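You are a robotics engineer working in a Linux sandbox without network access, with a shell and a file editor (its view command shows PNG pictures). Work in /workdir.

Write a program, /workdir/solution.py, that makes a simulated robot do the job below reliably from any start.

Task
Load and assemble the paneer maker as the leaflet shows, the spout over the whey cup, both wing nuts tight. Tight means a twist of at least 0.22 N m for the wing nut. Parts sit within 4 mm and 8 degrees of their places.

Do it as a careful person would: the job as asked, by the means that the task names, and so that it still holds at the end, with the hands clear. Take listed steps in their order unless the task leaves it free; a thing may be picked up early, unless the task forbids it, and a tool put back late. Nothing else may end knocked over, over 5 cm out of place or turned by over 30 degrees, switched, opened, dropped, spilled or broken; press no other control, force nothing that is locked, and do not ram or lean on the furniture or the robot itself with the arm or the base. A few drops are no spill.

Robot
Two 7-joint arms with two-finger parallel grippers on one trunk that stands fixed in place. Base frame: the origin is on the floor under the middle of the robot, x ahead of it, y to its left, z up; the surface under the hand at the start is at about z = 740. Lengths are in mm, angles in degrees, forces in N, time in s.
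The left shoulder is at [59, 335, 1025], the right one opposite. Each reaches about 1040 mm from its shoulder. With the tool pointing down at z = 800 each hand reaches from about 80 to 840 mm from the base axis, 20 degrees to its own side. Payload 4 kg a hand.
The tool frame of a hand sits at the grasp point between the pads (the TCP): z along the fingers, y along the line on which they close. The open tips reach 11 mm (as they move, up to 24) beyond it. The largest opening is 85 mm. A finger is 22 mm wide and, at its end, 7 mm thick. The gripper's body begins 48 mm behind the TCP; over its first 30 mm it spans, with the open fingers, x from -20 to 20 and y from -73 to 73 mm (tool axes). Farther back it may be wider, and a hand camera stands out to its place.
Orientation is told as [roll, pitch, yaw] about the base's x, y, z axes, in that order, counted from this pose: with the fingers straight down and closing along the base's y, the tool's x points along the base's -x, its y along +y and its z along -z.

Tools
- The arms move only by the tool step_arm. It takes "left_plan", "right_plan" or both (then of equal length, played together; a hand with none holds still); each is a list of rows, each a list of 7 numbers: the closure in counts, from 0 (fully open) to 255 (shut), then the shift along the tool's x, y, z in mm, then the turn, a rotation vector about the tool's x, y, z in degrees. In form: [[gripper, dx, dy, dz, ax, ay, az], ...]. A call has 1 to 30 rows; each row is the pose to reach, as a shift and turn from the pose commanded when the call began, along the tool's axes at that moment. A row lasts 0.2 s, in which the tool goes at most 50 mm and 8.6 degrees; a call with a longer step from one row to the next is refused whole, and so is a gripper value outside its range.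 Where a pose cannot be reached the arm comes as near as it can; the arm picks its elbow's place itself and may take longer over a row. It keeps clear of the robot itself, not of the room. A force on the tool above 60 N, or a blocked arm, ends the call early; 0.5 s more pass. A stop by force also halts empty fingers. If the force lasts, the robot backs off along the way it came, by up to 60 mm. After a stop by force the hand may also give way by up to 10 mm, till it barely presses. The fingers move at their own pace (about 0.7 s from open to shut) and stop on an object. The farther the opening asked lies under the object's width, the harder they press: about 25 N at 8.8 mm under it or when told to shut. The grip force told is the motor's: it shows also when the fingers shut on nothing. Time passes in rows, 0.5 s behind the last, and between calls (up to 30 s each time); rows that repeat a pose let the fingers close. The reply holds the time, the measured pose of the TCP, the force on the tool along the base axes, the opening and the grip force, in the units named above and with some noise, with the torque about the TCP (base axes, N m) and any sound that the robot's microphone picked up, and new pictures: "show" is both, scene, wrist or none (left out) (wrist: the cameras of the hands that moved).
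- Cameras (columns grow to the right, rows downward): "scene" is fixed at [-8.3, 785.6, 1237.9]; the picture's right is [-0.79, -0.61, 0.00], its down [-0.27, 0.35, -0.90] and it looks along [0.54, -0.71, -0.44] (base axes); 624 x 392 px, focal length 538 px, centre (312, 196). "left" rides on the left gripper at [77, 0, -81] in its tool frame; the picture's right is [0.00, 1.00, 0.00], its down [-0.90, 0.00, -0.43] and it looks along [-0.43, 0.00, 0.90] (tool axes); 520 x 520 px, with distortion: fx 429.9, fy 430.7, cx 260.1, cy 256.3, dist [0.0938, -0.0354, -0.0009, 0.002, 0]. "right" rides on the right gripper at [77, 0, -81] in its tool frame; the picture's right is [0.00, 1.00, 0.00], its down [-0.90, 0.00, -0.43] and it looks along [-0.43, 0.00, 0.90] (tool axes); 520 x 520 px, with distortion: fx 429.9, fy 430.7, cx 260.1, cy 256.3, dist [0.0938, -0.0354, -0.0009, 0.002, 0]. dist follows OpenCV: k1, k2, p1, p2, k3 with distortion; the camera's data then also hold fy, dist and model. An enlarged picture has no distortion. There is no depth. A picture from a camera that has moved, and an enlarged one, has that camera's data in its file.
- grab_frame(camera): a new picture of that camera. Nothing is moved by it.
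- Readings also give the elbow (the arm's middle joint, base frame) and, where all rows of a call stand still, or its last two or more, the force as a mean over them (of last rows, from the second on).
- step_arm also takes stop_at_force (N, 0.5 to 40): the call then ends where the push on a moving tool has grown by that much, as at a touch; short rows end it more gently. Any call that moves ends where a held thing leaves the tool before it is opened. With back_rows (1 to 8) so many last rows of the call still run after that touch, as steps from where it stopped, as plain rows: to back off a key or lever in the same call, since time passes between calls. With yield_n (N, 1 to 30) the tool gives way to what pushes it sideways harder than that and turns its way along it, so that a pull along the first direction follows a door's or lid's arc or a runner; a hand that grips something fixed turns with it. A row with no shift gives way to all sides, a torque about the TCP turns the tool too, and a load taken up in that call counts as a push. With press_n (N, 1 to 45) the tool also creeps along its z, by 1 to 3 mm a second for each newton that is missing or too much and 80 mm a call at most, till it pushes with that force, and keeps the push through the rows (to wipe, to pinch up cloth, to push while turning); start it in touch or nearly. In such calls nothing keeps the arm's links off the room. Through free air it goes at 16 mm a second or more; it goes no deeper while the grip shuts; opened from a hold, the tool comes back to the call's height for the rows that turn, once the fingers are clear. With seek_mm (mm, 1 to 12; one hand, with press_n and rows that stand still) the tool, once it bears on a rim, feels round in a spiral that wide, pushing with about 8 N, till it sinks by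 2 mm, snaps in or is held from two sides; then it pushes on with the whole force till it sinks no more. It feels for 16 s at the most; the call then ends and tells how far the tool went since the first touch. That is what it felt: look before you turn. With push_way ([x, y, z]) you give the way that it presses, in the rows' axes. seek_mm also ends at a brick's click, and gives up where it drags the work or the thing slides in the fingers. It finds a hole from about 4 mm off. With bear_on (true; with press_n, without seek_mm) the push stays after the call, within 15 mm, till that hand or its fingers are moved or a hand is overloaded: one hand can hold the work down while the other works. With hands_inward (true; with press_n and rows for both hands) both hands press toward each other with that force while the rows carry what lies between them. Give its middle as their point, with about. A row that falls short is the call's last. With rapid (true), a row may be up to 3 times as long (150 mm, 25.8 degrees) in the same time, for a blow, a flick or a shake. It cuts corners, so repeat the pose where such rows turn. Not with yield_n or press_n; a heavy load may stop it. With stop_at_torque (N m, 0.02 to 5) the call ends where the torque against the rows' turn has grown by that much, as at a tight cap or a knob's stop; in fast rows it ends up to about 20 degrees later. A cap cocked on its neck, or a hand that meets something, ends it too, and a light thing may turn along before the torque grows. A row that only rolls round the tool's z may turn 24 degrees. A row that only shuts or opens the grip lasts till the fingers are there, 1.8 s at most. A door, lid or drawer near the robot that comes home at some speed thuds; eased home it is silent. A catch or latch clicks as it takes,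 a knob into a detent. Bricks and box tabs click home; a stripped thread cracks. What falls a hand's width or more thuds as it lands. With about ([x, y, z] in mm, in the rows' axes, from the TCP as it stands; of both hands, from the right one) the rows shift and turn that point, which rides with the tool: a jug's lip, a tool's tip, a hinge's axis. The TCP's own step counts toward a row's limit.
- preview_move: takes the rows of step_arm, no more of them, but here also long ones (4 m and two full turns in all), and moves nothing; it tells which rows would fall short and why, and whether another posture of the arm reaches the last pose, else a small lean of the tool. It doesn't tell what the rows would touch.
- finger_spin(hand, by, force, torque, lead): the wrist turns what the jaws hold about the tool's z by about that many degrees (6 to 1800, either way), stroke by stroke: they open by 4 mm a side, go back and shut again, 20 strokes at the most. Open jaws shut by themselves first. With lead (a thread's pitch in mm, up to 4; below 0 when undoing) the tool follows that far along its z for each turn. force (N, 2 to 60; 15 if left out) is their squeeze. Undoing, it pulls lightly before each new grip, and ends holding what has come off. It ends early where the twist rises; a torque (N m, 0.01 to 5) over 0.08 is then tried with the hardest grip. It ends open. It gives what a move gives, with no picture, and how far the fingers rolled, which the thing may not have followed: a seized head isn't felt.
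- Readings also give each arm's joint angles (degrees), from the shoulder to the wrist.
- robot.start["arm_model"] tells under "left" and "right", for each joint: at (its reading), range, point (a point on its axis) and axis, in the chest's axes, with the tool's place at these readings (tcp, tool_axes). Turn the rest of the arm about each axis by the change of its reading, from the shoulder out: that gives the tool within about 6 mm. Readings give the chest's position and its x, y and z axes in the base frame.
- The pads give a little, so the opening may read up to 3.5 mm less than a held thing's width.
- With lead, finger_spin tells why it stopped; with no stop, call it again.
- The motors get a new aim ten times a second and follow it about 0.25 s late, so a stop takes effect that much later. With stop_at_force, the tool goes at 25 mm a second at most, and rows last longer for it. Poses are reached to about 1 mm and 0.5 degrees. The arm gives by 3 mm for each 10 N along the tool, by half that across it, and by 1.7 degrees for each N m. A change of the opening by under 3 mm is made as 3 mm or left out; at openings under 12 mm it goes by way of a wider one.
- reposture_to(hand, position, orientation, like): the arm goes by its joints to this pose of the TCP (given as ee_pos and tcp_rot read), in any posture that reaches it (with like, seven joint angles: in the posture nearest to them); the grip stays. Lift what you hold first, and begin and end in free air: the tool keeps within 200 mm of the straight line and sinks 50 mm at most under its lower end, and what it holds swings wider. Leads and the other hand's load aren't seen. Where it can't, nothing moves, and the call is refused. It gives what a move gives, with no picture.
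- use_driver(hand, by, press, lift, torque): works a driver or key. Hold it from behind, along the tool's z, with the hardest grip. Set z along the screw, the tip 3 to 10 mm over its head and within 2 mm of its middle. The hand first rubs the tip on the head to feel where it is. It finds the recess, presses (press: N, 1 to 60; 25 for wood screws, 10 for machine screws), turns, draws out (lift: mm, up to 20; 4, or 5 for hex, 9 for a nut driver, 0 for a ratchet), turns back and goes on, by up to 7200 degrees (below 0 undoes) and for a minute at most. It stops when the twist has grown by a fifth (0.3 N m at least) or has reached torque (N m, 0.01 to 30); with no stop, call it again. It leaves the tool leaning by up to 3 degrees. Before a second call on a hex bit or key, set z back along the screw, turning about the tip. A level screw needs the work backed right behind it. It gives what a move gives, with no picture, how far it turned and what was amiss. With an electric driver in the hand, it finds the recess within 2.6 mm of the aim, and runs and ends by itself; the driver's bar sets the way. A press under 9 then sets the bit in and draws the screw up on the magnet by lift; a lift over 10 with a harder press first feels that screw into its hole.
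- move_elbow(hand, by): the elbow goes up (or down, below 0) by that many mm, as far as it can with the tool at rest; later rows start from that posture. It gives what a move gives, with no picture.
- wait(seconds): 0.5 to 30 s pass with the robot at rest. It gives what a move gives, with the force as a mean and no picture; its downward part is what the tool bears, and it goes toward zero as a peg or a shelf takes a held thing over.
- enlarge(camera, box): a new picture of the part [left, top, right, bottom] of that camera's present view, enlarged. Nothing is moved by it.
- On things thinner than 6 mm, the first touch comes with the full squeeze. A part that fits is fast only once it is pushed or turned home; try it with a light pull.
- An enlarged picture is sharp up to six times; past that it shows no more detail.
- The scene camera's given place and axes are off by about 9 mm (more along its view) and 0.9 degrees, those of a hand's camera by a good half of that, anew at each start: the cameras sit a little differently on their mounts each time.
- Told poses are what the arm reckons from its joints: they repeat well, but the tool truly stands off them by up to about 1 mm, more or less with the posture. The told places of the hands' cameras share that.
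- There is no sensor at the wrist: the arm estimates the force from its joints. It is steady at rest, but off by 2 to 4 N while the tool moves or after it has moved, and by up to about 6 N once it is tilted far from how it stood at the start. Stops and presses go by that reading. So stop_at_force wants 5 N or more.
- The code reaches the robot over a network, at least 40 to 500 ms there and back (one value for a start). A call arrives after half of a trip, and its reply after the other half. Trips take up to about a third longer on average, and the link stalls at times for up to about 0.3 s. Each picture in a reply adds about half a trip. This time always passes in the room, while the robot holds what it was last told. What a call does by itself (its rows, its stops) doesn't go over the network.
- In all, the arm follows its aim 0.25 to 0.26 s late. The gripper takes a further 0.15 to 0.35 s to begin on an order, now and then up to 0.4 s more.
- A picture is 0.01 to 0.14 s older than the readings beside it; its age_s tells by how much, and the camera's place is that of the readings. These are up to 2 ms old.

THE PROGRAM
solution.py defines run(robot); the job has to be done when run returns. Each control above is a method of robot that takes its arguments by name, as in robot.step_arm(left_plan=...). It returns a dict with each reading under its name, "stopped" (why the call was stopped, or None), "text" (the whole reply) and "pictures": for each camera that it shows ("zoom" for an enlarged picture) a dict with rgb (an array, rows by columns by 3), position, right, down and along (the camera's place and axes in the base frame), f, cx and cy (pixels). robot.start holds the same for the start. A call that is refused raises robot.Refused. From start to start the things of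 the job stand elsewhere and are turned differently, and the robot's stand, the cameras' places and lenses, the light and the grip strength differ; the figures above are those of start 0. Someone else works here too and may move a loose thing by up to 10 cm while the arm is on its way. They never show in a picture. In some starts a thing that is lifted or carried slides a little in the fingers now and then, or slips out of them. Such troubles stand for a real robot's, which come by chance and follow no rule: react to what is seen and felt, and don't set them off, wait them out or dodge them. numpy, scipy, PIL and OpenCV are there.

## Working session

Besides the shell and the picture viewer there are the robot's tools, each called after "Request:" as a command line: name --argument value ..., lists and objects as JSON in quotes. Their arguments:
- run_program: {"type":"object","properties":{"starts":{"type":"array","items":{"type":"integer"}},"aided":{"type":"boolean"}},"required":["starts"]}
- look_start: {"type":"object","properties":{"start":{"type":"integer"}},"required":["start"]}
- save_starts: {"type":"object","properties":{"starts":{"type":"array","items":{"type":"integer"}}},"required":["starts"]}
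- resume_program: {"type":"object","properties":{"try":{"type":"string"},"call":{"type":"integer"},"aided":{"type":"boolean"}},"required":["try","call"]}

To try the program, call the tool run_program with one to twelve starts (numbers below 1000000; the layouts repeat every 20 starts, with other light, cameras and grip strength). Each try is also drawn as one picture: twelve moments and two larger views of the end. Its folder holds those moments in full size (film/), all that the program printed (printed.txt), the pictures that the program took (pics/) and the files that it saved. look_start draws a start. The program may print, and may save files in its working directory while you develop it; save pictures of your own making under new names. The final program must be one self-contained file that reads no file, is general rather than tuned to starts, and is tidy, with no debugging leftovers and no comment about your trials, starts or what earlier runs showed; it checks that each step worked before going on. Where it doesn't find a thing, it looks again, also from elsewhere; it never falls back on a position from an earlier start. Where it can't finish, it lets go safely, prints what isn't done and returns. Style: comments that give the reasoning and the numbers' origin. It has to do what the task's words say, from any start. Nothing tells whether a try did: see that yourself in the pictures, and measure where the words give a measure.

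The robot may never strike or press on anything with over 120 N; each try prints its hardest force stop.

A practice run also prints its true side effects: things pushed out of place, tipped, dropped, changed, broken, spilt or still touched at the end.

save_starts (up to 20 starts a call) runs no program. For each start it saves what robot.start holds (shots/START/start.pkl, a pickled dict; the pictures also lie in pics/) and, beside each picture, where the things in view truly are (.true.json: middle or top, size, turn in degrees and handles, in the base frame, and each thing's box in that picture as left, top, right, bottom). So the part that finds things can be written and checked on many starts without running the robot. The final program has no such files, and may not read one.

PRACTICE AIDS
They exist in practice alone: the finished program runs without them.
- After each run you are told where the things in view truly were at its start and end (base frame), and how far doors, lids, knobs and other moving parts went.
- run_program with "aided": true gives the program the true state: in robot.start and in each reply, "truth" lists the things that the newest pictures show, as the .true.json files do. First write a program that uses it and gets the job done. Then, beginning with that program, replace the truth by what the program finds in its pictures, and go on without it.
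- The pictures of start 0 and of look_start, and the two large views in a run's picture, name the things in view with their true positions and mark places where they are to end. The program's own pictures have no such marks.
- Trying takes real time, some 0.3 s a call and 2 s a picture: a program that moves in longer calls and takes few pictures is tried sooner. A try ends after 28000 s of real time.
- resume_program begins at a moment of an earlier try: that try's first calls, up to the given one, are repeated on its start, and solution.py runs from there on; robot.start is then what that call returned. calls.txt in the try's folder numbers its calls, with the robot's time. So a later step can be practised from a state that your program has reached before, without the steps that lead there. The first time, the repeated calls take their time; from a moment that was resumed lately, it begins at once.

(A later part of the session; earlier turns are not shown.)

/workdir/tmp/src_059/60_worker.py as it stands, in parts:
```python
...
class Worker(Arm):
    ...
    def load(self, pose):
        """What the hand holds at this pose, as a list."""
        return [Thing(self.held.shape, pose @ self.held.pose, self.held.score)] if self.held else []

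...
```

View /workdir/runs/059_start367/film.png

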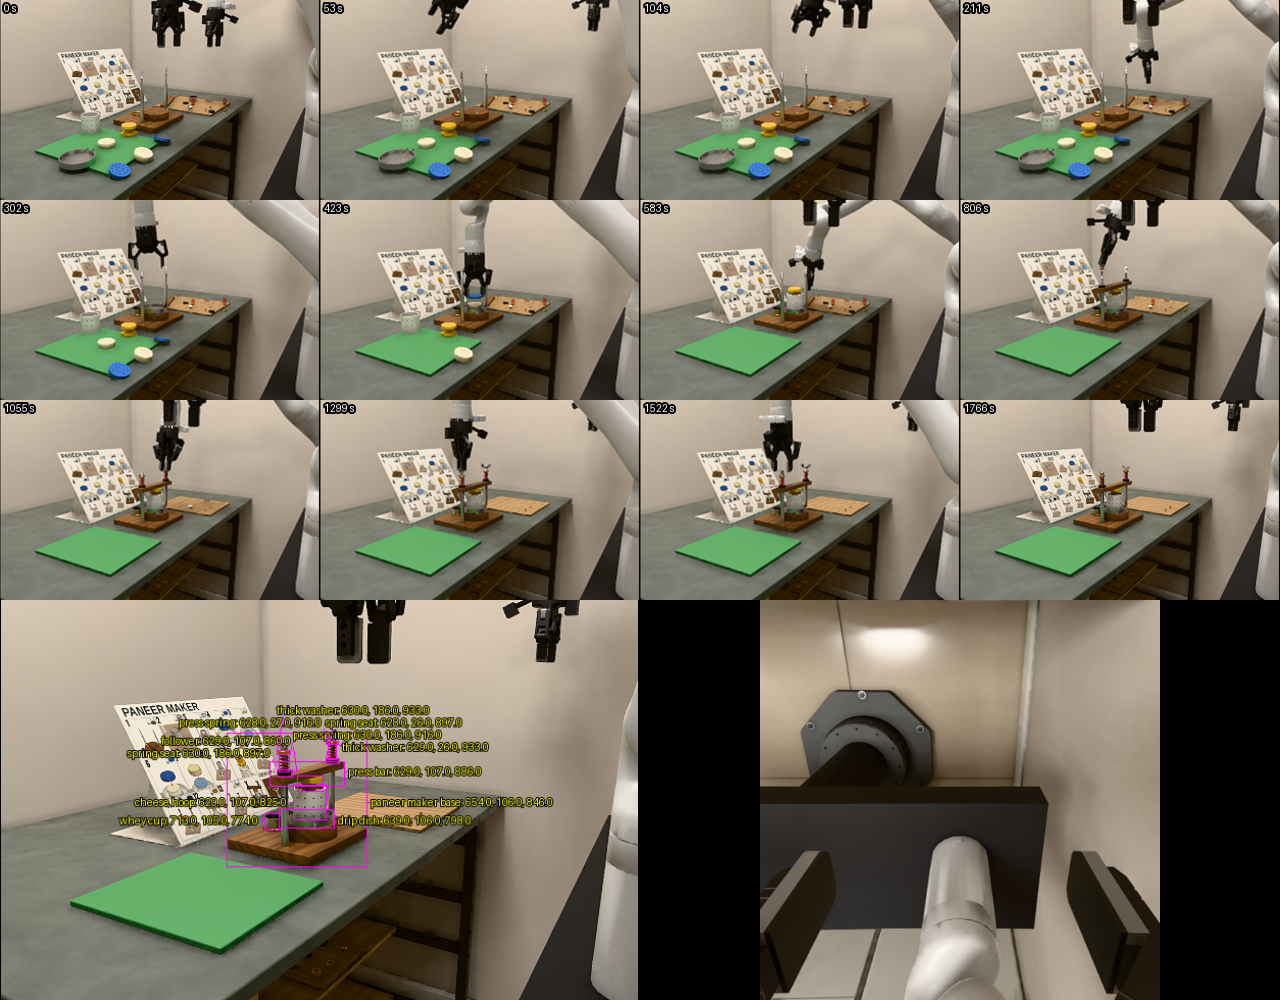

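```bash
cd /workdir && python3 - <<'E'
from PIL import Image, ImageDraw
import glob, numpy as np
tiles=[]
for s in range(358,370):
    f=sorted(glob.glob(f'runs/059_start{s}/film/*.png'))[-1]
    im=Image.open(f).convert('RGB')
    print(s,f,im.size)
    tiles.append((s,im))
W,H=tiles[0][1].size
m=Image.new('RGB',(3*W,4*H))
for i,(s,im) in enumerate(tiles):
    ImageDraw.Draw(im).text((5,20),str(s),fill=(255,0,0))
    m.paste(im,((i%3)*W,(i//3)*H))
m.save('tmp/ends059.png'); print(m.size)
E
ls runs/059_start367/pics | wc -l; cat tmp/pp.py
```

```text
358 runs/059_start358/film/11_1759s.png (640, 400)
359 runs/059_start359/film/11_1569s.png (640, 400)
360 runs/059_start360/film/11_1891s.png (640, 400)
361 runs/059_start361/film/11_1743s.png (640, 400)
362 runs/059_start362/film/11_1609s.png (640, 400)
363 runs/059_start363/film/11_1756s.png (640, 400)
364 runs/059_start364/film/11_1536s.png (640, 400)
365 runs/059_start365/film/11_1626s.png (640, 400)
366 runs/059_start366/film/11_1872s.png (640, 400)
367 runs/059_start367/film/11_1766s.png (640, 400)
368 runs/059_start368/film/11_1544s.png (640, 400)
369 runs/059_start369/film/11_1504s.png (640, 400)
(1920, 1600)
514
import sys,cv2,glob,os,numpy as np
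H,C=int(sys.argv[1]),int(sys.argv[2]);ims=[]
for a in sys.argv[3:]:
    r,s=a.split(':',1);F=sorted(glob.glob('/workdir/runs/%s/pics/*.png'%r.replace('_','_start')),key=lambda f:int(os.path.basename(f).split('_')[0]))
    for f in eval('F['+s+']'):
        i=cv2.resize(cv2.imread(f),(H,H),interpolation=cv2.INTER_AREA);cv2.putText(i,str(F.index(f)),(2,14),0,.5,(0,255,255));ims.append(i)
ims+=[0*ims[0]]*(-len(ims)%C)
cv2.imwrite('/workdir/tmp/m.png',np.vstack([np.hstack(ims[i:i+C]) for i in range(0,len(ims),C)]))
```

View /workdir/tmp/ends059.png

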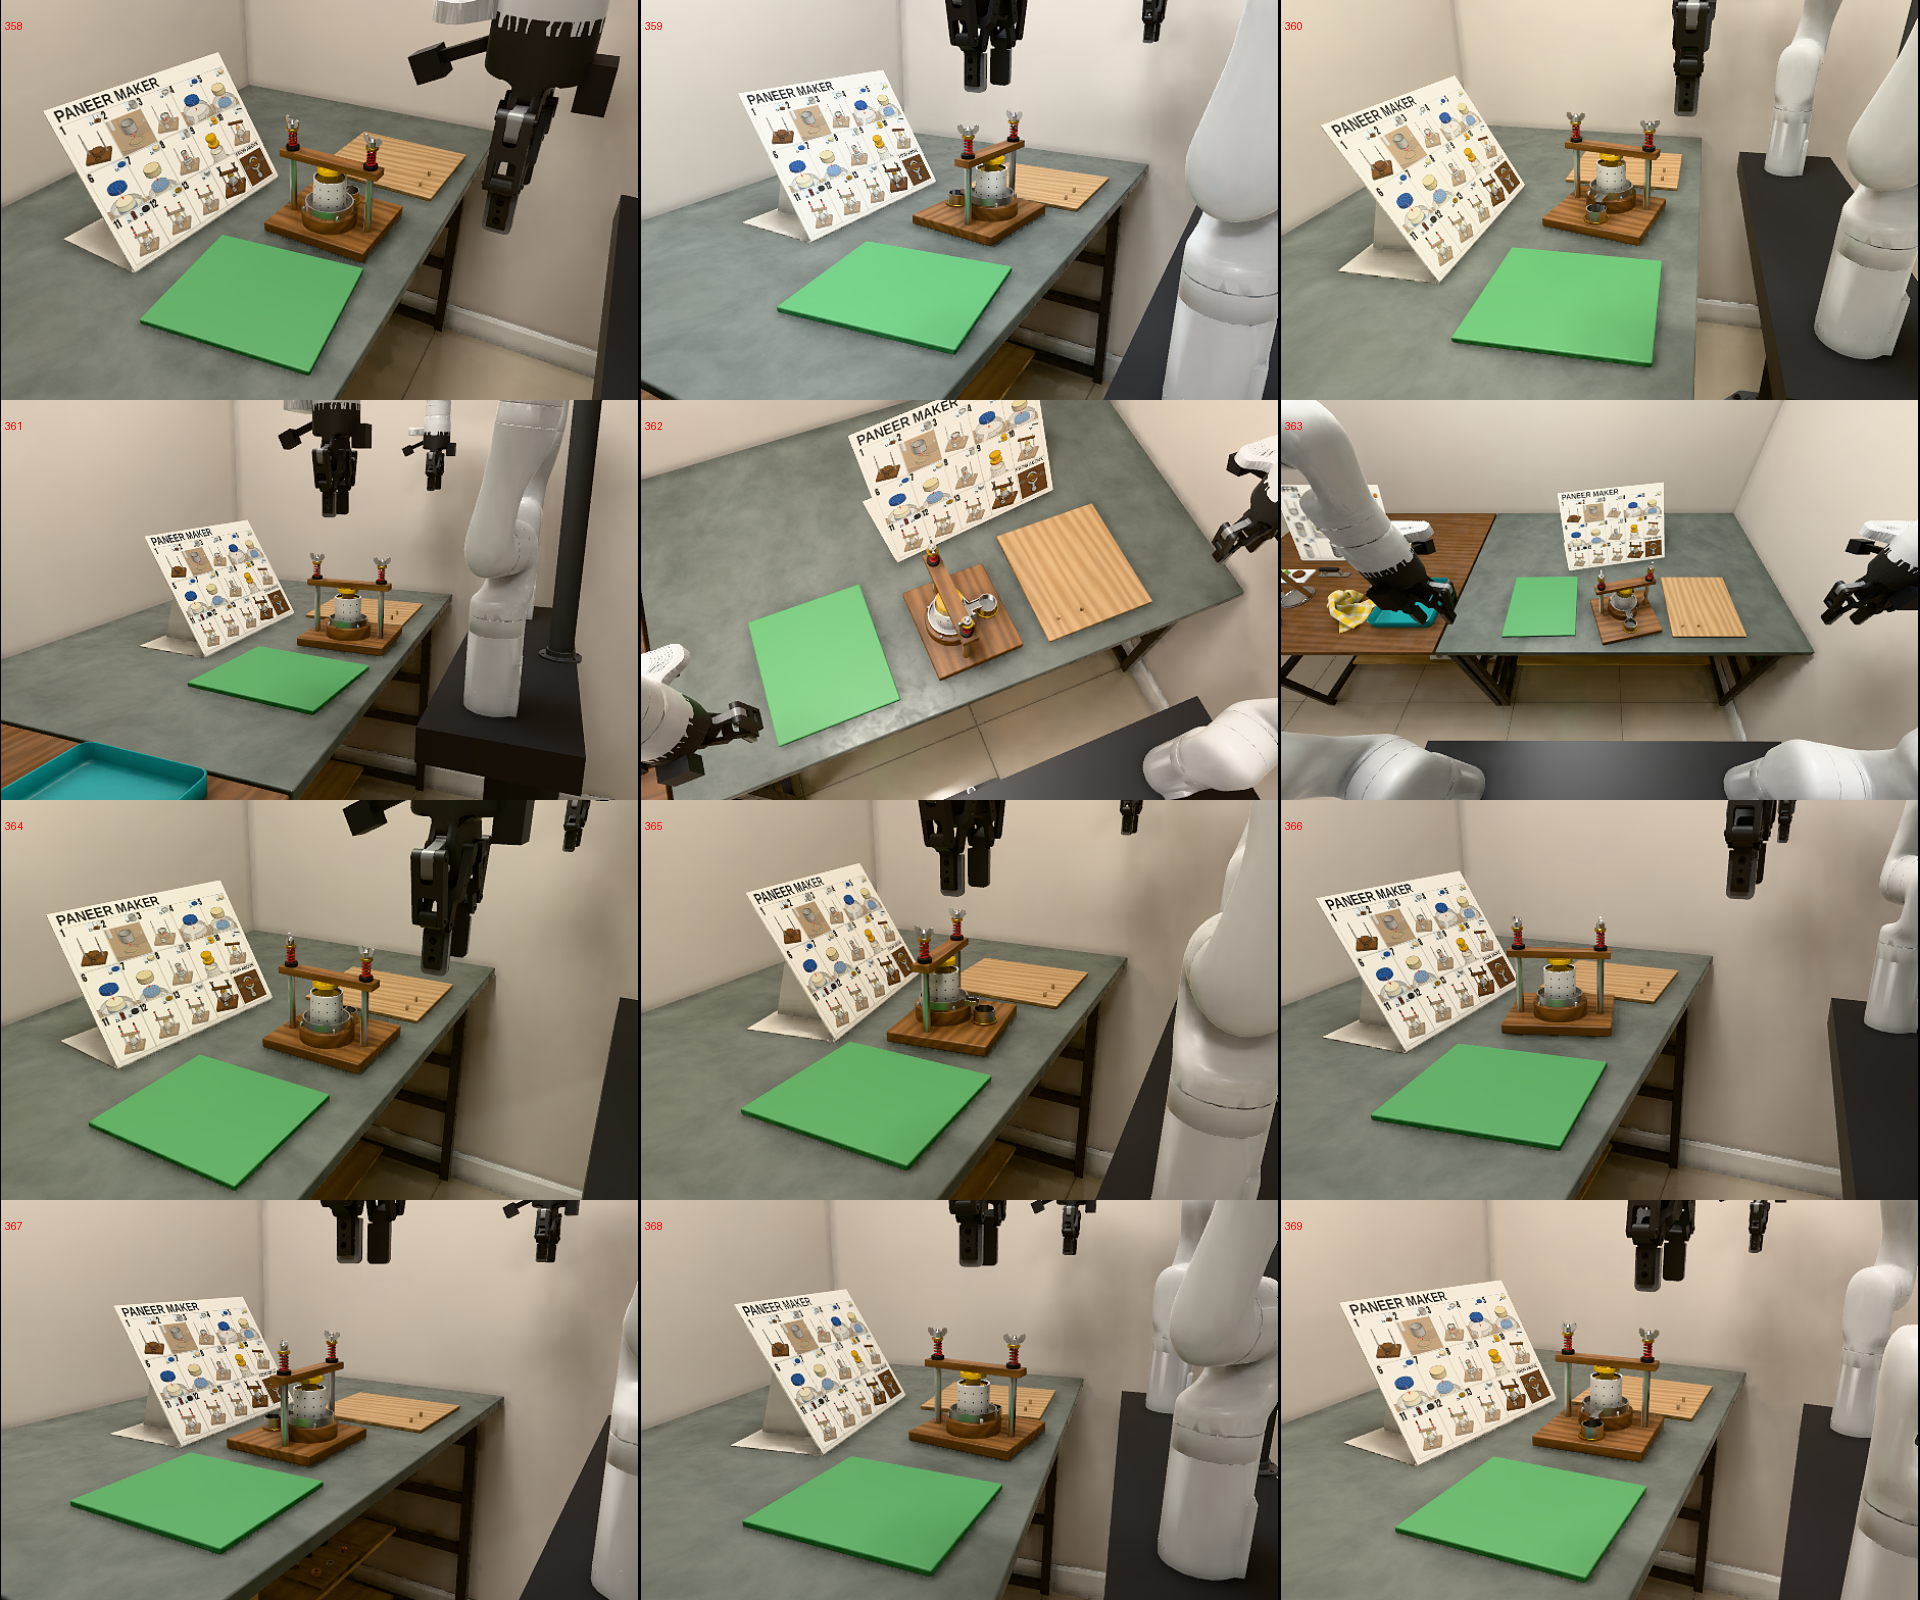

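```bash
cd /workdir && ls runs/059_start367/pics | head -6; python3 - <<'E'
import glob,os,json
F=sorted(glob.glob('runs/059_start367/pics/*.png'),key=lambda f:int(os.path.basename(f).split('_')[0]))
print(len(F))
j=json.load(open(F[5].replace('.png','.json')));print(j)
for i,f in enumerate(F):
    if i>150:
        j=json.load(open(f.replace('.png','.json')))
        print(i,os.path.basename(f),[round(v) for v in j['position']],[round(v,2) for v in j['along']], j.get('t'))
E
```

```text
000_left.json
000_left.png
000_right.json
000_right.png
000_scene.json
000_scene.png
257
{'position': [523.7, 3.5, 1093.1], 'right': [0.0744, 0.8756, 0.4773], 'down': [0.5332, -0.4394, 0.7229], 'along': [0.8427, 0.2007, -0.4996], 'f': 442.0, 'cx': 260.9, 'cy': 256.0, 'age_s': 0.028}
151 443_zoom.png [630, 183, 1113] [-0.07, -0.06, -1.0] None
152 445_zoom.png [652, 205, 1112] [-0.07, -0.07, -1.0] None
153 455_zoom.png [631, 186, 1144] [-0.0, -0.0, -1.0] None
154 456_zoom.png [631, 186, 1144] [-0.0, -0.0, -1.0] None
155 458_zoom.png [496, 186, 1099] [0.59, -0.0, -0.81] None
156 459_zoom.png [496, 186, 1099] [0.59, -0.0, -0.81] None
157 461_zoom.png [611, -113, 980] [-0.0, -0.34, -0.94] None
158 463_zoom.png [665, -246, 981] [-0.24, 0.24, -0.94] None
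159 466_zoom.png [707, -171, 895] [-0.57, -0.12, -0.82] None
160 472_zoom.png [605, 5, 1077] [0.08, 0.58, -0.81] None
161 474_zoom.png [615, -66, 1078] [0.08, 0.58, -0.81] None
162 483_zoom.png [629, -110, 1101] [0.0, 0.58, -0.81] None
163 484_zoom.png [629, -110, 1101] [0.0, 0.58, -0.81] None
164 486_zoom.png [630, 25, 1144] [-0.0, 0.0, -1.0] None
165 487_zoom.png [630, 25, 1144] [-0.0, 0.0, -1.0] None
166 489_zoom.png [541, -208, 958] [-0.34, -0.0, -0.94] None
167 491_zoom.png [619, -300, 883] [-0.68, 0.4, -0.62] None
168 494_zoom.png [727, 177, 1129] [-0.24, -0.24, -0.94] None
169 497_zoom.png [551, 105, 1129] [0.34, -0.0, -0.94] None
170 499_zoom.png [579, -141, 929] [-0.51, -0.3, -0.81] None
171 501_zoom.png [462, -209, 974] [-0.01, -0.0, -1.0] None
172 504_zoom.png [538, -212, 889] [-0.43, 0.01, -0.9] None
173 509_zoom.png [628, 187, 1079] [-0.42, 0.11, -0.9] None
174 511_zoom.png [704, 164, 1080] [-0.42, 0.11, -0.9] None
175 518_zoom.png [708, 185, 1149] [-0.34, -0.0, -0.94] None
176 519_zoom.png [708, 185, 1149] [-0.34, -0.0, -0.94] None
177 521_zoom.png [573, 129, 1149] [0.24, 0.24, -0.94] None
178 522_zoom.png [573, 130, 1150] [0.24, 0.24, -0.94] None
179 526_zoom.png [727, 32, 1126] [-0.24, 0.24, -0.94] None
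180 528_zoom.png [552, 105, 1127] [0.34, -0.0, -0.94] None
181 530_zoom.png [704, -243, 964] [0.24, -0.24, -0.94] None
182 532_zoom.png [839, -298, 964] [-0.34, -0.0, -0.94] None
183 535_zoom.png [841, -306, 894] [-0.41, 0.09, -0.91] None
184 542_zoom.png [523, -171, 888] [0.39, -0.17, -0.9] None
185 544_zoom.png [469, -179, 890] [0.41, -0.13, -0.91] None
186 553_zoom.png [482, -302, 947] [0.29, 0.51, -0.81] None
187 555_zoom.png [605, -239, 977] [-0.24, 0.24, -0.94] None
188 558_zoom.png [649, -165, 884] [-0.56, -0.13, -0.81] None
189 563_zoom.png [608, 12, 1065] [0.08, 0.57, -0.82] None
190 565_zoom.png [617, -60, 1066] [0.08, 0.57, -0.82] None
191 573_zoom.png [630, -52, 1147] [0.0, 0.34, -0.94] None
192 574_zoom.png [630, -52, 1147] [0.0, 0.34, -0.94] None
193 576_zoom.png [539, -131, 1073] [0.39, 0.68, -0.62] None
194 577_zoom.png [539, -131, 1073] [0.39, 0.68, -0.62] None
195 579_zoom.png [593, -203, 973] [0.01, 0.35, -0.94] None
196 581_zoom.png [684, -282, 899] [-0.39, 0.68, -0.62] None
197 585_zoom.png [561, -49, 894] [0.18, -0.45, -0.88] None
198 591_zoom.png [620, -174, 883] [-0.0, 0.4, -0.92] None
199 599_zoom.png [618, -178, 974] [-0.0, 0.34, -0.94] None
200 601_zoom.png [708, -256, 899] [-0.39, 0.68, -0.62] None
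201 605_zoom.png [468, -100, 806] [0.94, -0.01, -0.34] None
202 611_zoom.png [631, 186, 1104] [0.09, 0.32, -0.94] None
203 613_zoom.png [628, 176, 1103] [0.09, 0.32, -0.94] None
204 620_zoom.png [630, 186, 1182] [0.0, -0.01, -1.0] None
205 621_zoom.png [630, 186, 1182] [0.0, -0.01, -1.0] None
206 623_zoom.png [496, 186, 1138] [0.59, -0.0, -0.81] None
207 624_zoom.png [496, 186, 1138] [0.59, -0.0, -0.81] None
208 626_zoom.png [581, -223, 972] [-0.0, -0.34, -0.94] None
209 629_zoom.png [716, -300, 942] [-0.59, -0.0, -0.81] None
210 632_zoom.png [653, -302, 902] [-0.39, 0.02, -0.92] None
211 637_zoom.png [621, -403, 878] [-0.01, 0.46, -0.89] None
212 644_zoom.png [619, -400, 974] [0.0, 0.34, -0.94] None
213 646_zoom.png [674, -267, 973] [-0.24, -0.24, -0.94] None
214 650_zoom.png [485, -356, 841] [0.81, 0.21, -0.54] None
215 658_zoom.png [635, 4, 1098] [-0.14, 0.55, -0.82] None
216 660_zoom.png [632, -27, 1099] [-0.14, 0.55, -0.82] None
217 667_zoom.png [630, 26, 1183] [-0.0, -0.0, -1.0] None
218 668_zoom.png [630, 26, 1182] [-0.0, -0.0, -1.0] None
219 670_zoom.png [512, 93, 1138] [0.51, -0.29, -0.81] None
220 671_zoom.png [512, 93, 1138] [0.51, -0.29, -0.81] None
221 677_zoom.png [727, 177, 1130] [-0.24, -0.24, -0.94] None
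222 679_zoom.png [654, 342, 1031] [0.0, -0.79, -0.61] None
223 681_zoom.png [630, 322, 1140] [0.0, -0.59, -0.8] None
224 683_zoom.png [708, 186, 1169] [-0.34, -0.0, -0.94] None
225 686_zoom.png [620, 261, 1078] [0.05, -0.43, -0.9] None
226 693_zoom.png [620, 261, 1058] [0.06, -0.43, -0.9] None
227 701_zoom.png [620, 262, 1058] [0.05, -0.43, -0.9] None
228 708_zoom.png [620, 262, 1058] [0.06, -0.43, -0.9] None
229 715_zoom.png [619, 262, 1057] [0.06, -0.43, -0.9] None
230 722_zoom.png [620, 262, 1058] [0.06, -0.43, -0.9] None
231 729_zoom.png [620, 262, 1057] [0.06, -0.43, -0.9] None
232 737_zoom.png [620, 262, 1056] [0.05, -0.43, -0.9] None
233 744_zoom.png [620, 262, 1055] [0.06, -0.43, -0.9] None
234 751_zoom.png [620, 262, 1054] [0.06, -0.43, -0.9] None
235 758_zoom.png [620, 262, 1053] [0.06, -0.43, -0.9] None
236 773_zoom.png [620, 262, 1053] [0.06, -0.43, -0.9] None
237 795_zoom.png [620, 262, 1053] [0.06, -0.43, -0.9] None
238 830_zoom.png [620, 261, 1052] [0.05, -0.43, -0.9] None
239 834_zoom.png [654, 282, 1090] [-0.0, -0.59, -0.81] None
240 837_zoom.png [417, 105, 1032] [0.79, -0.0, -0.62] None
241 839_zoom.png [492, 25, 1141] [0.59, -0.0, -0.81] None
242 841_zoom.png [560, -92, 1140] [0.29, 0.51, -0.81] None
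243 844_zoom.png [675, 87, 1078] [-0.26, -0.35, -0.9] None
244 851_zoom.png [675, 86, 1058] [-0.26, -0.35, -0.9] None
245 858_zoom.png [676, 86, 1058] [-0.27, -0.34, -0.9] None
246 865_zoom.png [676, 88, 1057] [-0.26, -0.35, -0.9] None
247 873_zoom.png [676, 87, 1058] [-0.26, -0.34, -0.9] None
248 880_zoom.png [676, 86, 1056] [-0.27, -0.34, -0.9] None
249 887_zoom.png [676, 86, 1056] [-0.26, -0.34, -0.9] None
250 894_zoom.png [676, 87, 1056] [-0.26, -0.35, -0.9] None
251 901_zoom.png [676, 86, 1054] [-0.26, -0.34, -0.9] None
252 908_zoom.png [675, 86, 1054] [-0.26, -0.34, -0.9] None
253 915_zoom.png [677, 87, 1053] [-0.27, -0.35, -0.9] None
254 930_zoom.png [676, 87, 1053] [-0.26, -0.34, -0.9] None
255 944_zoom.png [676, 87, 1052] [-0.26, -0.35, -0.9] None
256 957_zoom.png [676, 87, 1053] [-0.26, -0.34, -0.9] None
```

```bash
cd /workdir && cat src/60_worker.py
```

```text
# ---------------------------------------------------------------- an arm at work

TOUCH = 7.0               # N; the force reading wanders by up to 4 N while the arm moves
TRAVEL_HEIGHT = 890.0     # the TCP crosses the table no lower, so that a held hoop clears a standing one


@functools.cache
def sight_lines(distance):
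    """Directions to look in, and for each the tool poses that look at the origin that way."""
    directions = [-pose[:3, 2] for pose in leaning((0, 1), (20, 8), (36, 12), (52, 12))]
    return np.array(directions), np.array([[aimed_at(np.zeros(3), direction, distance, roll)
                                            for roll in range(0, 360, 30)] for direction in directions])


def level_axes(tool):
    """The level directions along the pads, toward the camera, and across them."""
    return level(heading(tool[:3, 1]) + np.array([90, 0]))


def descent(seat, height, place):
    """The poses from a height down to a seat. Under its thread a post leaves a bore only 0.6 mm of play,
    which is about as much as the arm strays, so there the way winds slowly round."""
    poses = [shift(0, 0, height) @ seat] * 2
    while height > 0:
        narrow = place.on_post and abs(place.entry - THREAD - height) < 4
        height = max(0, height - (0.35 if narrow else 1.8))
        poses.append(shift(height * EZ + 0.6 * narrow * level(60.0 * len(poses))) @ seat)
    return poses


class Worker(Arm):
    """An arm that minds what stands on the table, and moves parts."""

    def __init__(self, robot, side, bench):
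        super().__init__(robot, side, bench.wall)
        self.bench = bench
        self.held = None      # the part in the jaws, with its pose in the tool frame
        self.grip = None      # how it is held
        self.missed = []      # the grasps that have failed since the last good one
        self.chance = np.random.default_rng(0)

    # -------- getting about

    @property
    def parking(self):
        """High before the shoulder or farther out, so that the other arm has the base to itself."""
        out = max([SHOULDER[1], *(self.sign * board.middle[1] + 100 for board in self.bench.boards)])
        return shift(310, self.sign * out, 1100) @ turn(180 * EZ) @ FINGERS_DOWN

    def load(self, pose):
        """What the hand holds at this pose, as a list."""
        return [Thing(self.held.shape, pose @ self.held.pose, self.held.score)] if self.held else []

    def look(self, things=(), margin=0.0):
        view = super().look(things, margin)
        view.screens += self.load(view.tool)
        return view

    def room(self, pose):
        opening, things = round(self.opening), self.bench.things()
        return min(thing.gap(things) for thing in (Thing(fingers(opening), pose), Thing(hand_body(opening), pose),
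                                                   self.forearm(pose), *self.load(pose)))

    def easy_pose(self, near, height):
        """An upright pose in the middle of the joints' ranges, toward a point but never outward."""
        out = self.sign * min(self.sign * heading(near - self.shoulder), 0)
        return shift(*(self.shoulder + 420 * level(out))[:2], height) @ turn((out + 180) * EZ) @ FINGERS_DOWN

    def raised(self, pose, height, slant=0.0):
        """The pose lifted to a height, at a slant away from the base, then drawn to the middle of the joints'
        ranges as far as it needs."""
        away = level(heading(carry(pose, -100 * EZ) - self.bench.base.middle))
        pose = shift(max(0, height - pose[2, 3]) * (EZ + slant * away)) @ pose
        poses = [pose] + between(pose, self.easy_pose(carry(pose, -WRIST_TO_TCP * EZ), pose[2, 3]), 10, 4)
        return poses[np.argmax(self.leeway(poses) > -1)]

    def route(self, end):
        """Poses that lead up, across and down to the end, at the least height that is clear; else None."""
        start, step = self.aim, 30 if self.held else 40
        tight = min(self.room(start), self.room(end), 5) - 1.5      # going up or down, no worse than at the ends
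        lowest = min(start[2, 3], end[2, 3])
        if length((end - start)[:2, 3]) > 60:
            lowest = max(lowest, TRAVEL_HEIGHT)
        heights = np.arange(lowest, max(lowest, 1140) + 1, 35)
        detours = [], [self.easy_pose(end[:3, 3], 1100)]
        for margin, slant, detour, height in itertools.product((12, 4), (0, 0.35), detours, heights):
            corners = [start, self.raised(start, height, slant), *detour, self.raised(end, height, slant), end]
            legs = [self.way(a, b, step) for a, b in itertools.pairwise(corners)]
            if None in legs:
                continue
            across = [corners[1]] + sum(legs[1:-1], [])
            if (all(self.room(pose) > margin for pose in across[::-4] + across)
                    and all(self.room(pose) > tight for pose in legs[0] + legs[-1])):
                # The arm follows a row late, so each corner is given twice to keep it from being cut.
                return [pose for leg, a in zip(legs, corners) if not np.allclose(a, leg[-1]) for pose in leg + leg[-1:]]
        return None

    def untangle(self):
        """The arm picks its own posture and can work itself into a corner; high up, it takes the planned one."""
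        self.move(self.raised(self.aim, CLEAR_HEIGHT + 50), 30)
        if self.room(self.pose) >= FAR:
            self.reposture(self.easy_pose(self.pose[:3, 3], CLEAR_HEIGHT + 50))

    def travel(self, end):
        for again in (False, True):
            if again or abs(self.joints[2]) > 75:
                self.untangle()
            poses = self.route(end)
            arrived = poses is not None and self.play(poses)
            self.check_hold()
            if arrived:
                return
            trace("stuck", dict(note=(poses is None, self.stopped, self.joints)))
        raise Setback("the arm cannot get there")

    def park(self):
        if length((self.pose - self.parking)[:3, 3]) > 20:
            self.travel(self.parking)

    def tour(self, thing, distance=230):
        """Stop at two places from which the camera sees a thing, at least 33 degrees apart."""
        directions, poses = (np.concatenate(pair) for pair in zip(sight_lines(distance), sight_lines(distance + 90)))
        poses = shift(thing.middle) @ poses
        hidden = np.zeros(len(directions))
        points = thing.skin[::len(thing.shape.skin) // 60 + 1]
        for index, direction in enumerate(directions):
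            hidden[index] = np.any([other.blocks(points, thing.middle - distance * direction)
                                    for other in self.bench.blockers(thing)], 0).mean()
        # A little chance makes a second look differ from the first.
        costs = 4 * hidden + 0.8 * (np.arange(len(hidden)) >= len(hidden) / 2) + 0.4 * self.chance.random(len(hidden))
        costs = (costs + 1 + directions[:, 2])[:, None] + self.strain(poses.reshape(-1, 4, 4)).reshape(len(poses), -1) / 2
        for _ in range(2):
            turning = np.linalg.norm(poses[..., :3, :3] - self.pose[:3, :3], axis=(2, 3)) / 2
            for index in zip(*np.unravel_index(np.argsort(costs + turning, None), costs.shape)):
                if costs[index] == np.inf:
                    raise Setback("there is no place to look from")
                if self.room(poses[index]) > 18:
                    break
            self.travel(poses[index])
            if not self.held:
                self.set_opening(FULL_OPENING)      # out of the picture
            yield
            costs[directions @ directions[index[0]] > np.cos(np.radians(33))] = np.inf

    # -------- taking and putting

    @property
    def empty(self):
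        """Free jaws read 0.3 N at most; those shut on nothing read a force, but no opening."""
        return self.squeeze < 0.45 or self.opening < 1.5

    def calm_squeeze(self):
        """The squeeze on curd, which takes a moment to yield; meanwhile the jaws may hunt to and fro."""
        for _ in range(8):
            before = self.opening
            self.read(self.robot.wait(seconds=0.5))
            if abs(self.opening - before) < 0.8 and self.squeeze < 5:
                break
        return self.squeeze

    def reluctance(self, grasp):
        """A cost for a grasp that is much like one that has failed."""
        return 4 * sum(length((grasp - old)[:3, 3]) < 12 and length(turn_vector(inverse(grasp) @ old)) < 15
                       for old in self.missed)

    def check_hold(self):
        """A part that has left the jaws is noted as lying somewhere under them."""
        if self.held and self.empty:      # the squeeze also drops for a moment when a part only slides
            self.read(self.robot.wait(seconds=0.5) | {"stopped": self.stopped})
        if self.held and self.empty:
            part, = self.load(self.pose)
            self.held = None
            raise Lost(f"the {part.shape.name} is not in the fingers", part)

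    def feel_to(self, poses):
        """Go slowly through the poses till something is in the way. Returns how much of the way is left."""
        self.play(poses, stop_at_force=TOUCH)
        self.check_hold()
        return length((poses[-1] - self.pose)[:3, 3]) if self.stopped else 0.0

    def pick(self, part, plan):
        bench, grip = self.bench, plan.grip
        self.missed.append(plan.grasp)
        self.set_opening(max(grip.width + 2 * plan.sweep, 13))     # under 12 mm the jaws go by way of a wider opening
        self.travel(plan.grasp @ shift(0, 0, -BACK_OFF))
        view = self.look([part], 10)
        seen = fit(part, [view], bench.blockers(part), 2.5, (2, 2, 0.1, 1, 1, 2))
        trace("pregrasp", locals())
        if seen.score < 0.35 * part.score:
            raise Setback(f"the {part.shape.name} is no longer where it was")
        grasp = shift((seen.middle - part.middle) / 2) @ plan.grasp      # both looks count alike
        close = grasp @ shift(0, 0, -6)
        left = self.feel_to(between(self.aim, close, 4) + between(close, grasp, 1.5))
        if left > 2.5:
            self.move(grasp @ shift(0, 0, -BACK_OFF), 10)
            raise Setback(f"the fingers met something {left:.0f} mm short of the {part.shape.name}")
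        if left:
            self.move(shift(0, 0, 0.8) @ self.aim, 2)
        self.set_opening(grip.ask)
        if grip.soft and self.calm_squeeze() < 1.1:      # cakes differ; 3 mm is the jaws' least step
            self.set_opening(grip.ask - 3.1)
            self.calm_squeeze()
        trace("grip", locals())
        if self.empty or not (grip.soft or -6 < self.opening - grip.width < 3):
            width = self.opening
            self.set_opening(max(width, grip.width) + 10)
            self.move(grasp @ shift(0, 0, -BACK_OFF), 10)
            raise Setback(f"the jaws closed to {width:.0f} mm, which is not the {part.shape.name}")
        bench.loose.remove(part)
        self.grip, self.missed = grip, []
        self.held = Thing(part.shape, inverse(self.pose) @ grasp @ inverse(plan.style), part.score)
        self.held.pose[1, 3] = inverse(plan.style)[1, 3]       # the jaws have centred it
        self.move(shift(0, 0, BACK_OFF) @ self.aim, 8)
        self.check_hold()

    def drag(self, part, plan):
        """Slide a part along, with the shut fingertips pressed on its top."""
        way = (plan.release - plan.grasp)[:3, 3]
        self.missed.append(plan.grasp)
        self.set_opening(0)
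        self.travel(shift(0, 0, 15) @ plan.grasp)
        self.feel_to(between(self.aim, plan.grasp, 2))
        end = shift(way + unit(way)) @ self.aim      # arm and fingers give by a millimetre
        self.play([self.aim] * 4 + between(self.aim, end, 1.5), press_n=TOUCH, push_way=(-self.aim[2, :3]).tolist())
        self.move(shift(0, 0, 25) @ self.aim, 6)
        self.aim = self.pose      # the press has changed the commanded height
        part.pose = shift(way) @ part.pose

    def measure_hold(self, view):
        """See how the part sits in the jaws. It can slide along the pads and swing between them."""
        held, grip = self.held, self.grip
        squashed = np.diag([1, self.opening / grip.width if grip.soft else 1, 1, 1]) @ held.pose
        pinch = (tip_reach(self.opening) - 3) * EZ
        view = copy.copy(view)
        view.screens = view.screens[:1]      # the fingers alone

        def fitted(sunk, swung, reach, spread):
            pose = shift(0, 0, -sunk) @ view.tool @ turned_about(pinch, swung * EY) @ squashed
            return fit(Thing(held.shape, pose), [view], [], reach, spread, view.tool[:3, :3])

        # One picture tells little about the distance, so the depth in the jaws is kept unless the part has moved.
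        seen = fitted(0, 0, 2, (0.6, 0.25, 0.08, 0.4, 1, 0.6))
        if seen.score < 0.7 * held.score or length(seen.middle - carry(view.tool @ squashed, held.shape.middle)) > 1:
            other = best_of(fitted(sunk, swung, 3.5, (3, 1, 3, 2, 8, 3)) for sunk in (0, 3, 6, 10) for swung in (0, 15, -15))
            if other.score > 1.15 * seen.score + 0.03:
                seen = other
        trace("hold", locals())
        if seen.score > GLIMPSED:
            held.pose = inverse(view.tool) @ seen.pose @ inverse(squashed) @ held.pose

    def hover(self, place, release):
        """The poses over a place to look from; aside of it if the held part would hide the guides.
        A post is first looked at from as nearly above as can be, where its height does not matter."""
        above = shift(0, 0, place.entry + LOOK_HEIGHT) @ release
        tops = [guide.skin[guide.shape.skin[:, 2] > guide.shape.skin[:, 2].max() - 1] for guide in self.bench.guides(place)]
        poses = [shift(aside @ level_axes(release)) @ above
                 for aside in sorted(itertools.product(range(-80, 81, 10), repeat=2), key=length) if tops]

        def serves(pose):
            eye, screens = (pose @ MOUNT)[:3, 3], [*self.load(pose), Thing(fingers(round(self.opening)), pose)]
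            hidden = min(np.any([~in_frame(pose, top), *(screen.blocks(top, eye) for screen in screens)], 0).mean()
                         for top in tops)
            return hidden < (0.1 if place.on_post else 0.6) and self.leeway(pose)[0] > -3 and self.room(pose) > 5

        def slant(pose):
            return min(angle_between((pose @ MOUNT)[:3, 3] - top.mean(0), EZ) for top in tops)

        choices = [sorted(poses, key=slant), poses] if place.on_post else [poses]
        return [next(filter(serves, some), above) for some in choices]

    def lined_up(self, place, goal):
        """The tool pose, nearest to the present one, that has the held part at the goal."""
        now = self.pose @ self.held.pose
        if place.spins is ALL_ROUND:
            wanted = turn(swing(now[:3, 2], goal[:3, 2])) @ now
            wanted[:3, 3] = goal[:3, 3]
        else:
            wanted = max(goal @ place.spins, key=lambda pose: (pose * now)[:3, :3].sum())
        return wanted @ inverse(self.held.pose)

    def lower(self, release, place):
        """Lower the held part to its seat. Returns False, back at the height to look from, if it will not go."""
        entry = place.entry
        above = shift(0, 0, entry + 4) @ release
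        arrived = self.play(between(self.aim, shift(0, 0, 8) @ above, 10, 3) + [above] * 2)
        self.check_hold()
        if not arrived:
            return False
        # A part that catches is tried a little aside, first along the pads, where its hold is least sure.
        for nudge in [(0, 0), (-1, 0), (1, 0), (0, 1), (0, -1), (-1, -1), (-1, 1), (1, 1), (1, -1), (2, 0), (-2, 0)]:
            seat = shift(0.8 * np.array(nudge) @ level_axes(release) + 0.3 * EZ) @ release
            left = self.feel_to(descent(seat, self.aim[2, 3] + 2.5 * any(nudge) - seat[2, 3], place))
            trace("lower", locals())
            if left <= 2.5 or self.grip.soft:      # curd is never pushed twice
                return True
        self.move(shift(0, 0, entry + LOOK_HEIGHT) @ release, 6)
        self.check_hold()
        return False

    def let_go(self, rise):
        """Open the jaws and draw the hand up."""
        self.held = None
        self.set_opening(max(self.grip.width, self.opening, 10) + 2 * RELEASE)
        self.move(shift(0, 0, rise) @ self.aim, 8)

    def put_down_here(self):
        """Lower the held part till it bears on something, and let go."""
        self.feel_to(between(self.aim, shift(0, 0, TABLE - self.aim[2, 3]) @ self.aim, 4))
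        self.let_go(BACK_OFF)
```

```bash
cd /workdir && python3 tmp/pp.py 300 6 059_367:181:221 && sed -n 490,640p runs/059_start367/calls.txt | awk '{printf "%s:%s:%s  ", $1,$2,substr($4,1,4)} END{print ""}'
```

```text
490:994.3:step  491:996.1:step  492:1001.6:step  493:1004.0:step  494:1004.2:enla  495:1005.9:step  496:1006.1:enla  497:1007.4:step  498:1009.3:step  499:1010.6:step  500:1012.3:step  501:1017.7:step  502:1023.0:step  503:1023.8:step  504:1025.5:step  505:1025.6:enla  506:1029.2:step  507:1029.3:enla  508:1032.0:step  509:1035.7:step  510:1035.8:enla  511:1039.4:step  512:1040.6:step  513:1042.5:step  514:1047.6:step  515:1047.8:enla  516:1049.3:step  517:1049.5:enla  518:1051.1:step  519:1055.1:step  520:1056.7:step  521:1058.7:step  522:1060.9:step  523:1062.6:step  524:1062.8:enla  525:1063.0:enla  526:1065.1:step  527:1065.2:enla  528:1065.5:enla  529:1068.5:step  530:1068.6:enla  531:1071.6:step  532:1071.7:enla  533:1083.6:step  534:1088.9:step  535:1091.0:step  536:1091.1:enla  537:1094.4:step  538:1095.9:step  539:1097.7:step  540:1103.2:step  541:1104.8:step  542:1105.0:enla  543:1106.3:step  544:1108.2:step  545:1109.6:step  546:1111.3:step  547:1112.7:step  548:1114.3:step  549:1114.5:enla  550:1117.4:step  551:1117.5:enla  552:1121.4:step  553:1126.8:step  554:1131.7:step  555:1131.8:enla  556:1135.2:step  557:1136.4:step  558:1138.3:step  559:1143.7:step  560:1146.5:step  561:1146.7:enla  562:1147.8:step  563:1148.0:enla  564:1149.6:step  565:1152.2:step  566:1153.6:step  567:1155.5:step  568:1157.2:step  569:1158.7:step  570:1158.8:enla  571:1159.1:enla  572:1162.0:step  573:1162.2:enla  574:1162.4:enla  575:1167.1:step  576:1167.2:enla  577:1170.0:step  578:1170.1:enla  579:1181.7:step  580:1183.4:step  581:1183.5:enla  582:1186.9:step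  583:1188.1:step  584:1190.0:step  585:1193.5:step  586:1193.6:enla  587:1195.0:step  588:1196.8:step  589:1198.2:step  590:1199.8:step  591:1201.2:step  592:1202.8:step  593:1203.0:enla  594:1206.1:step  595:1206.3:enla  596:1209.1:step  597:1214.4:step  598:1216.0:step  599:1216.2:enla  600:1219.8:step  601:1221.0:step  602:1222.9:step  603:1228.3:step  604:1233.8:step  605:1234.6:step  606:1234.8:enla  607:1236.1:step  608:1236.2:enla  609:1237.8:step  610:1240.5:step  611:1241.8:step  612:1243.7:step  613:1245.8:step  614:1247.3:step  615:1247.4:enla  616:1247.6:enla  617:1250.0:step  618:1250.1:enla  619:1250.3:enla  620:1254.8:step  621:1255.6:step  622:1256.9:move  623:1258.0:step  624:1261.7:step  625:1261.8:enla  626:1264.5:step  627:1264.7:enla  628:1266.5:step  629:1266.6:enla  630:1269.3:step  631:1269.5:enla  632:1271.7:step  633:1275.4:step  634:1275.5:enla  635:1277.7:step  636:1280.4:step  637:1281.8:step  638:1284.2:step  639:1285.5:step  640:1289.9:step  
```

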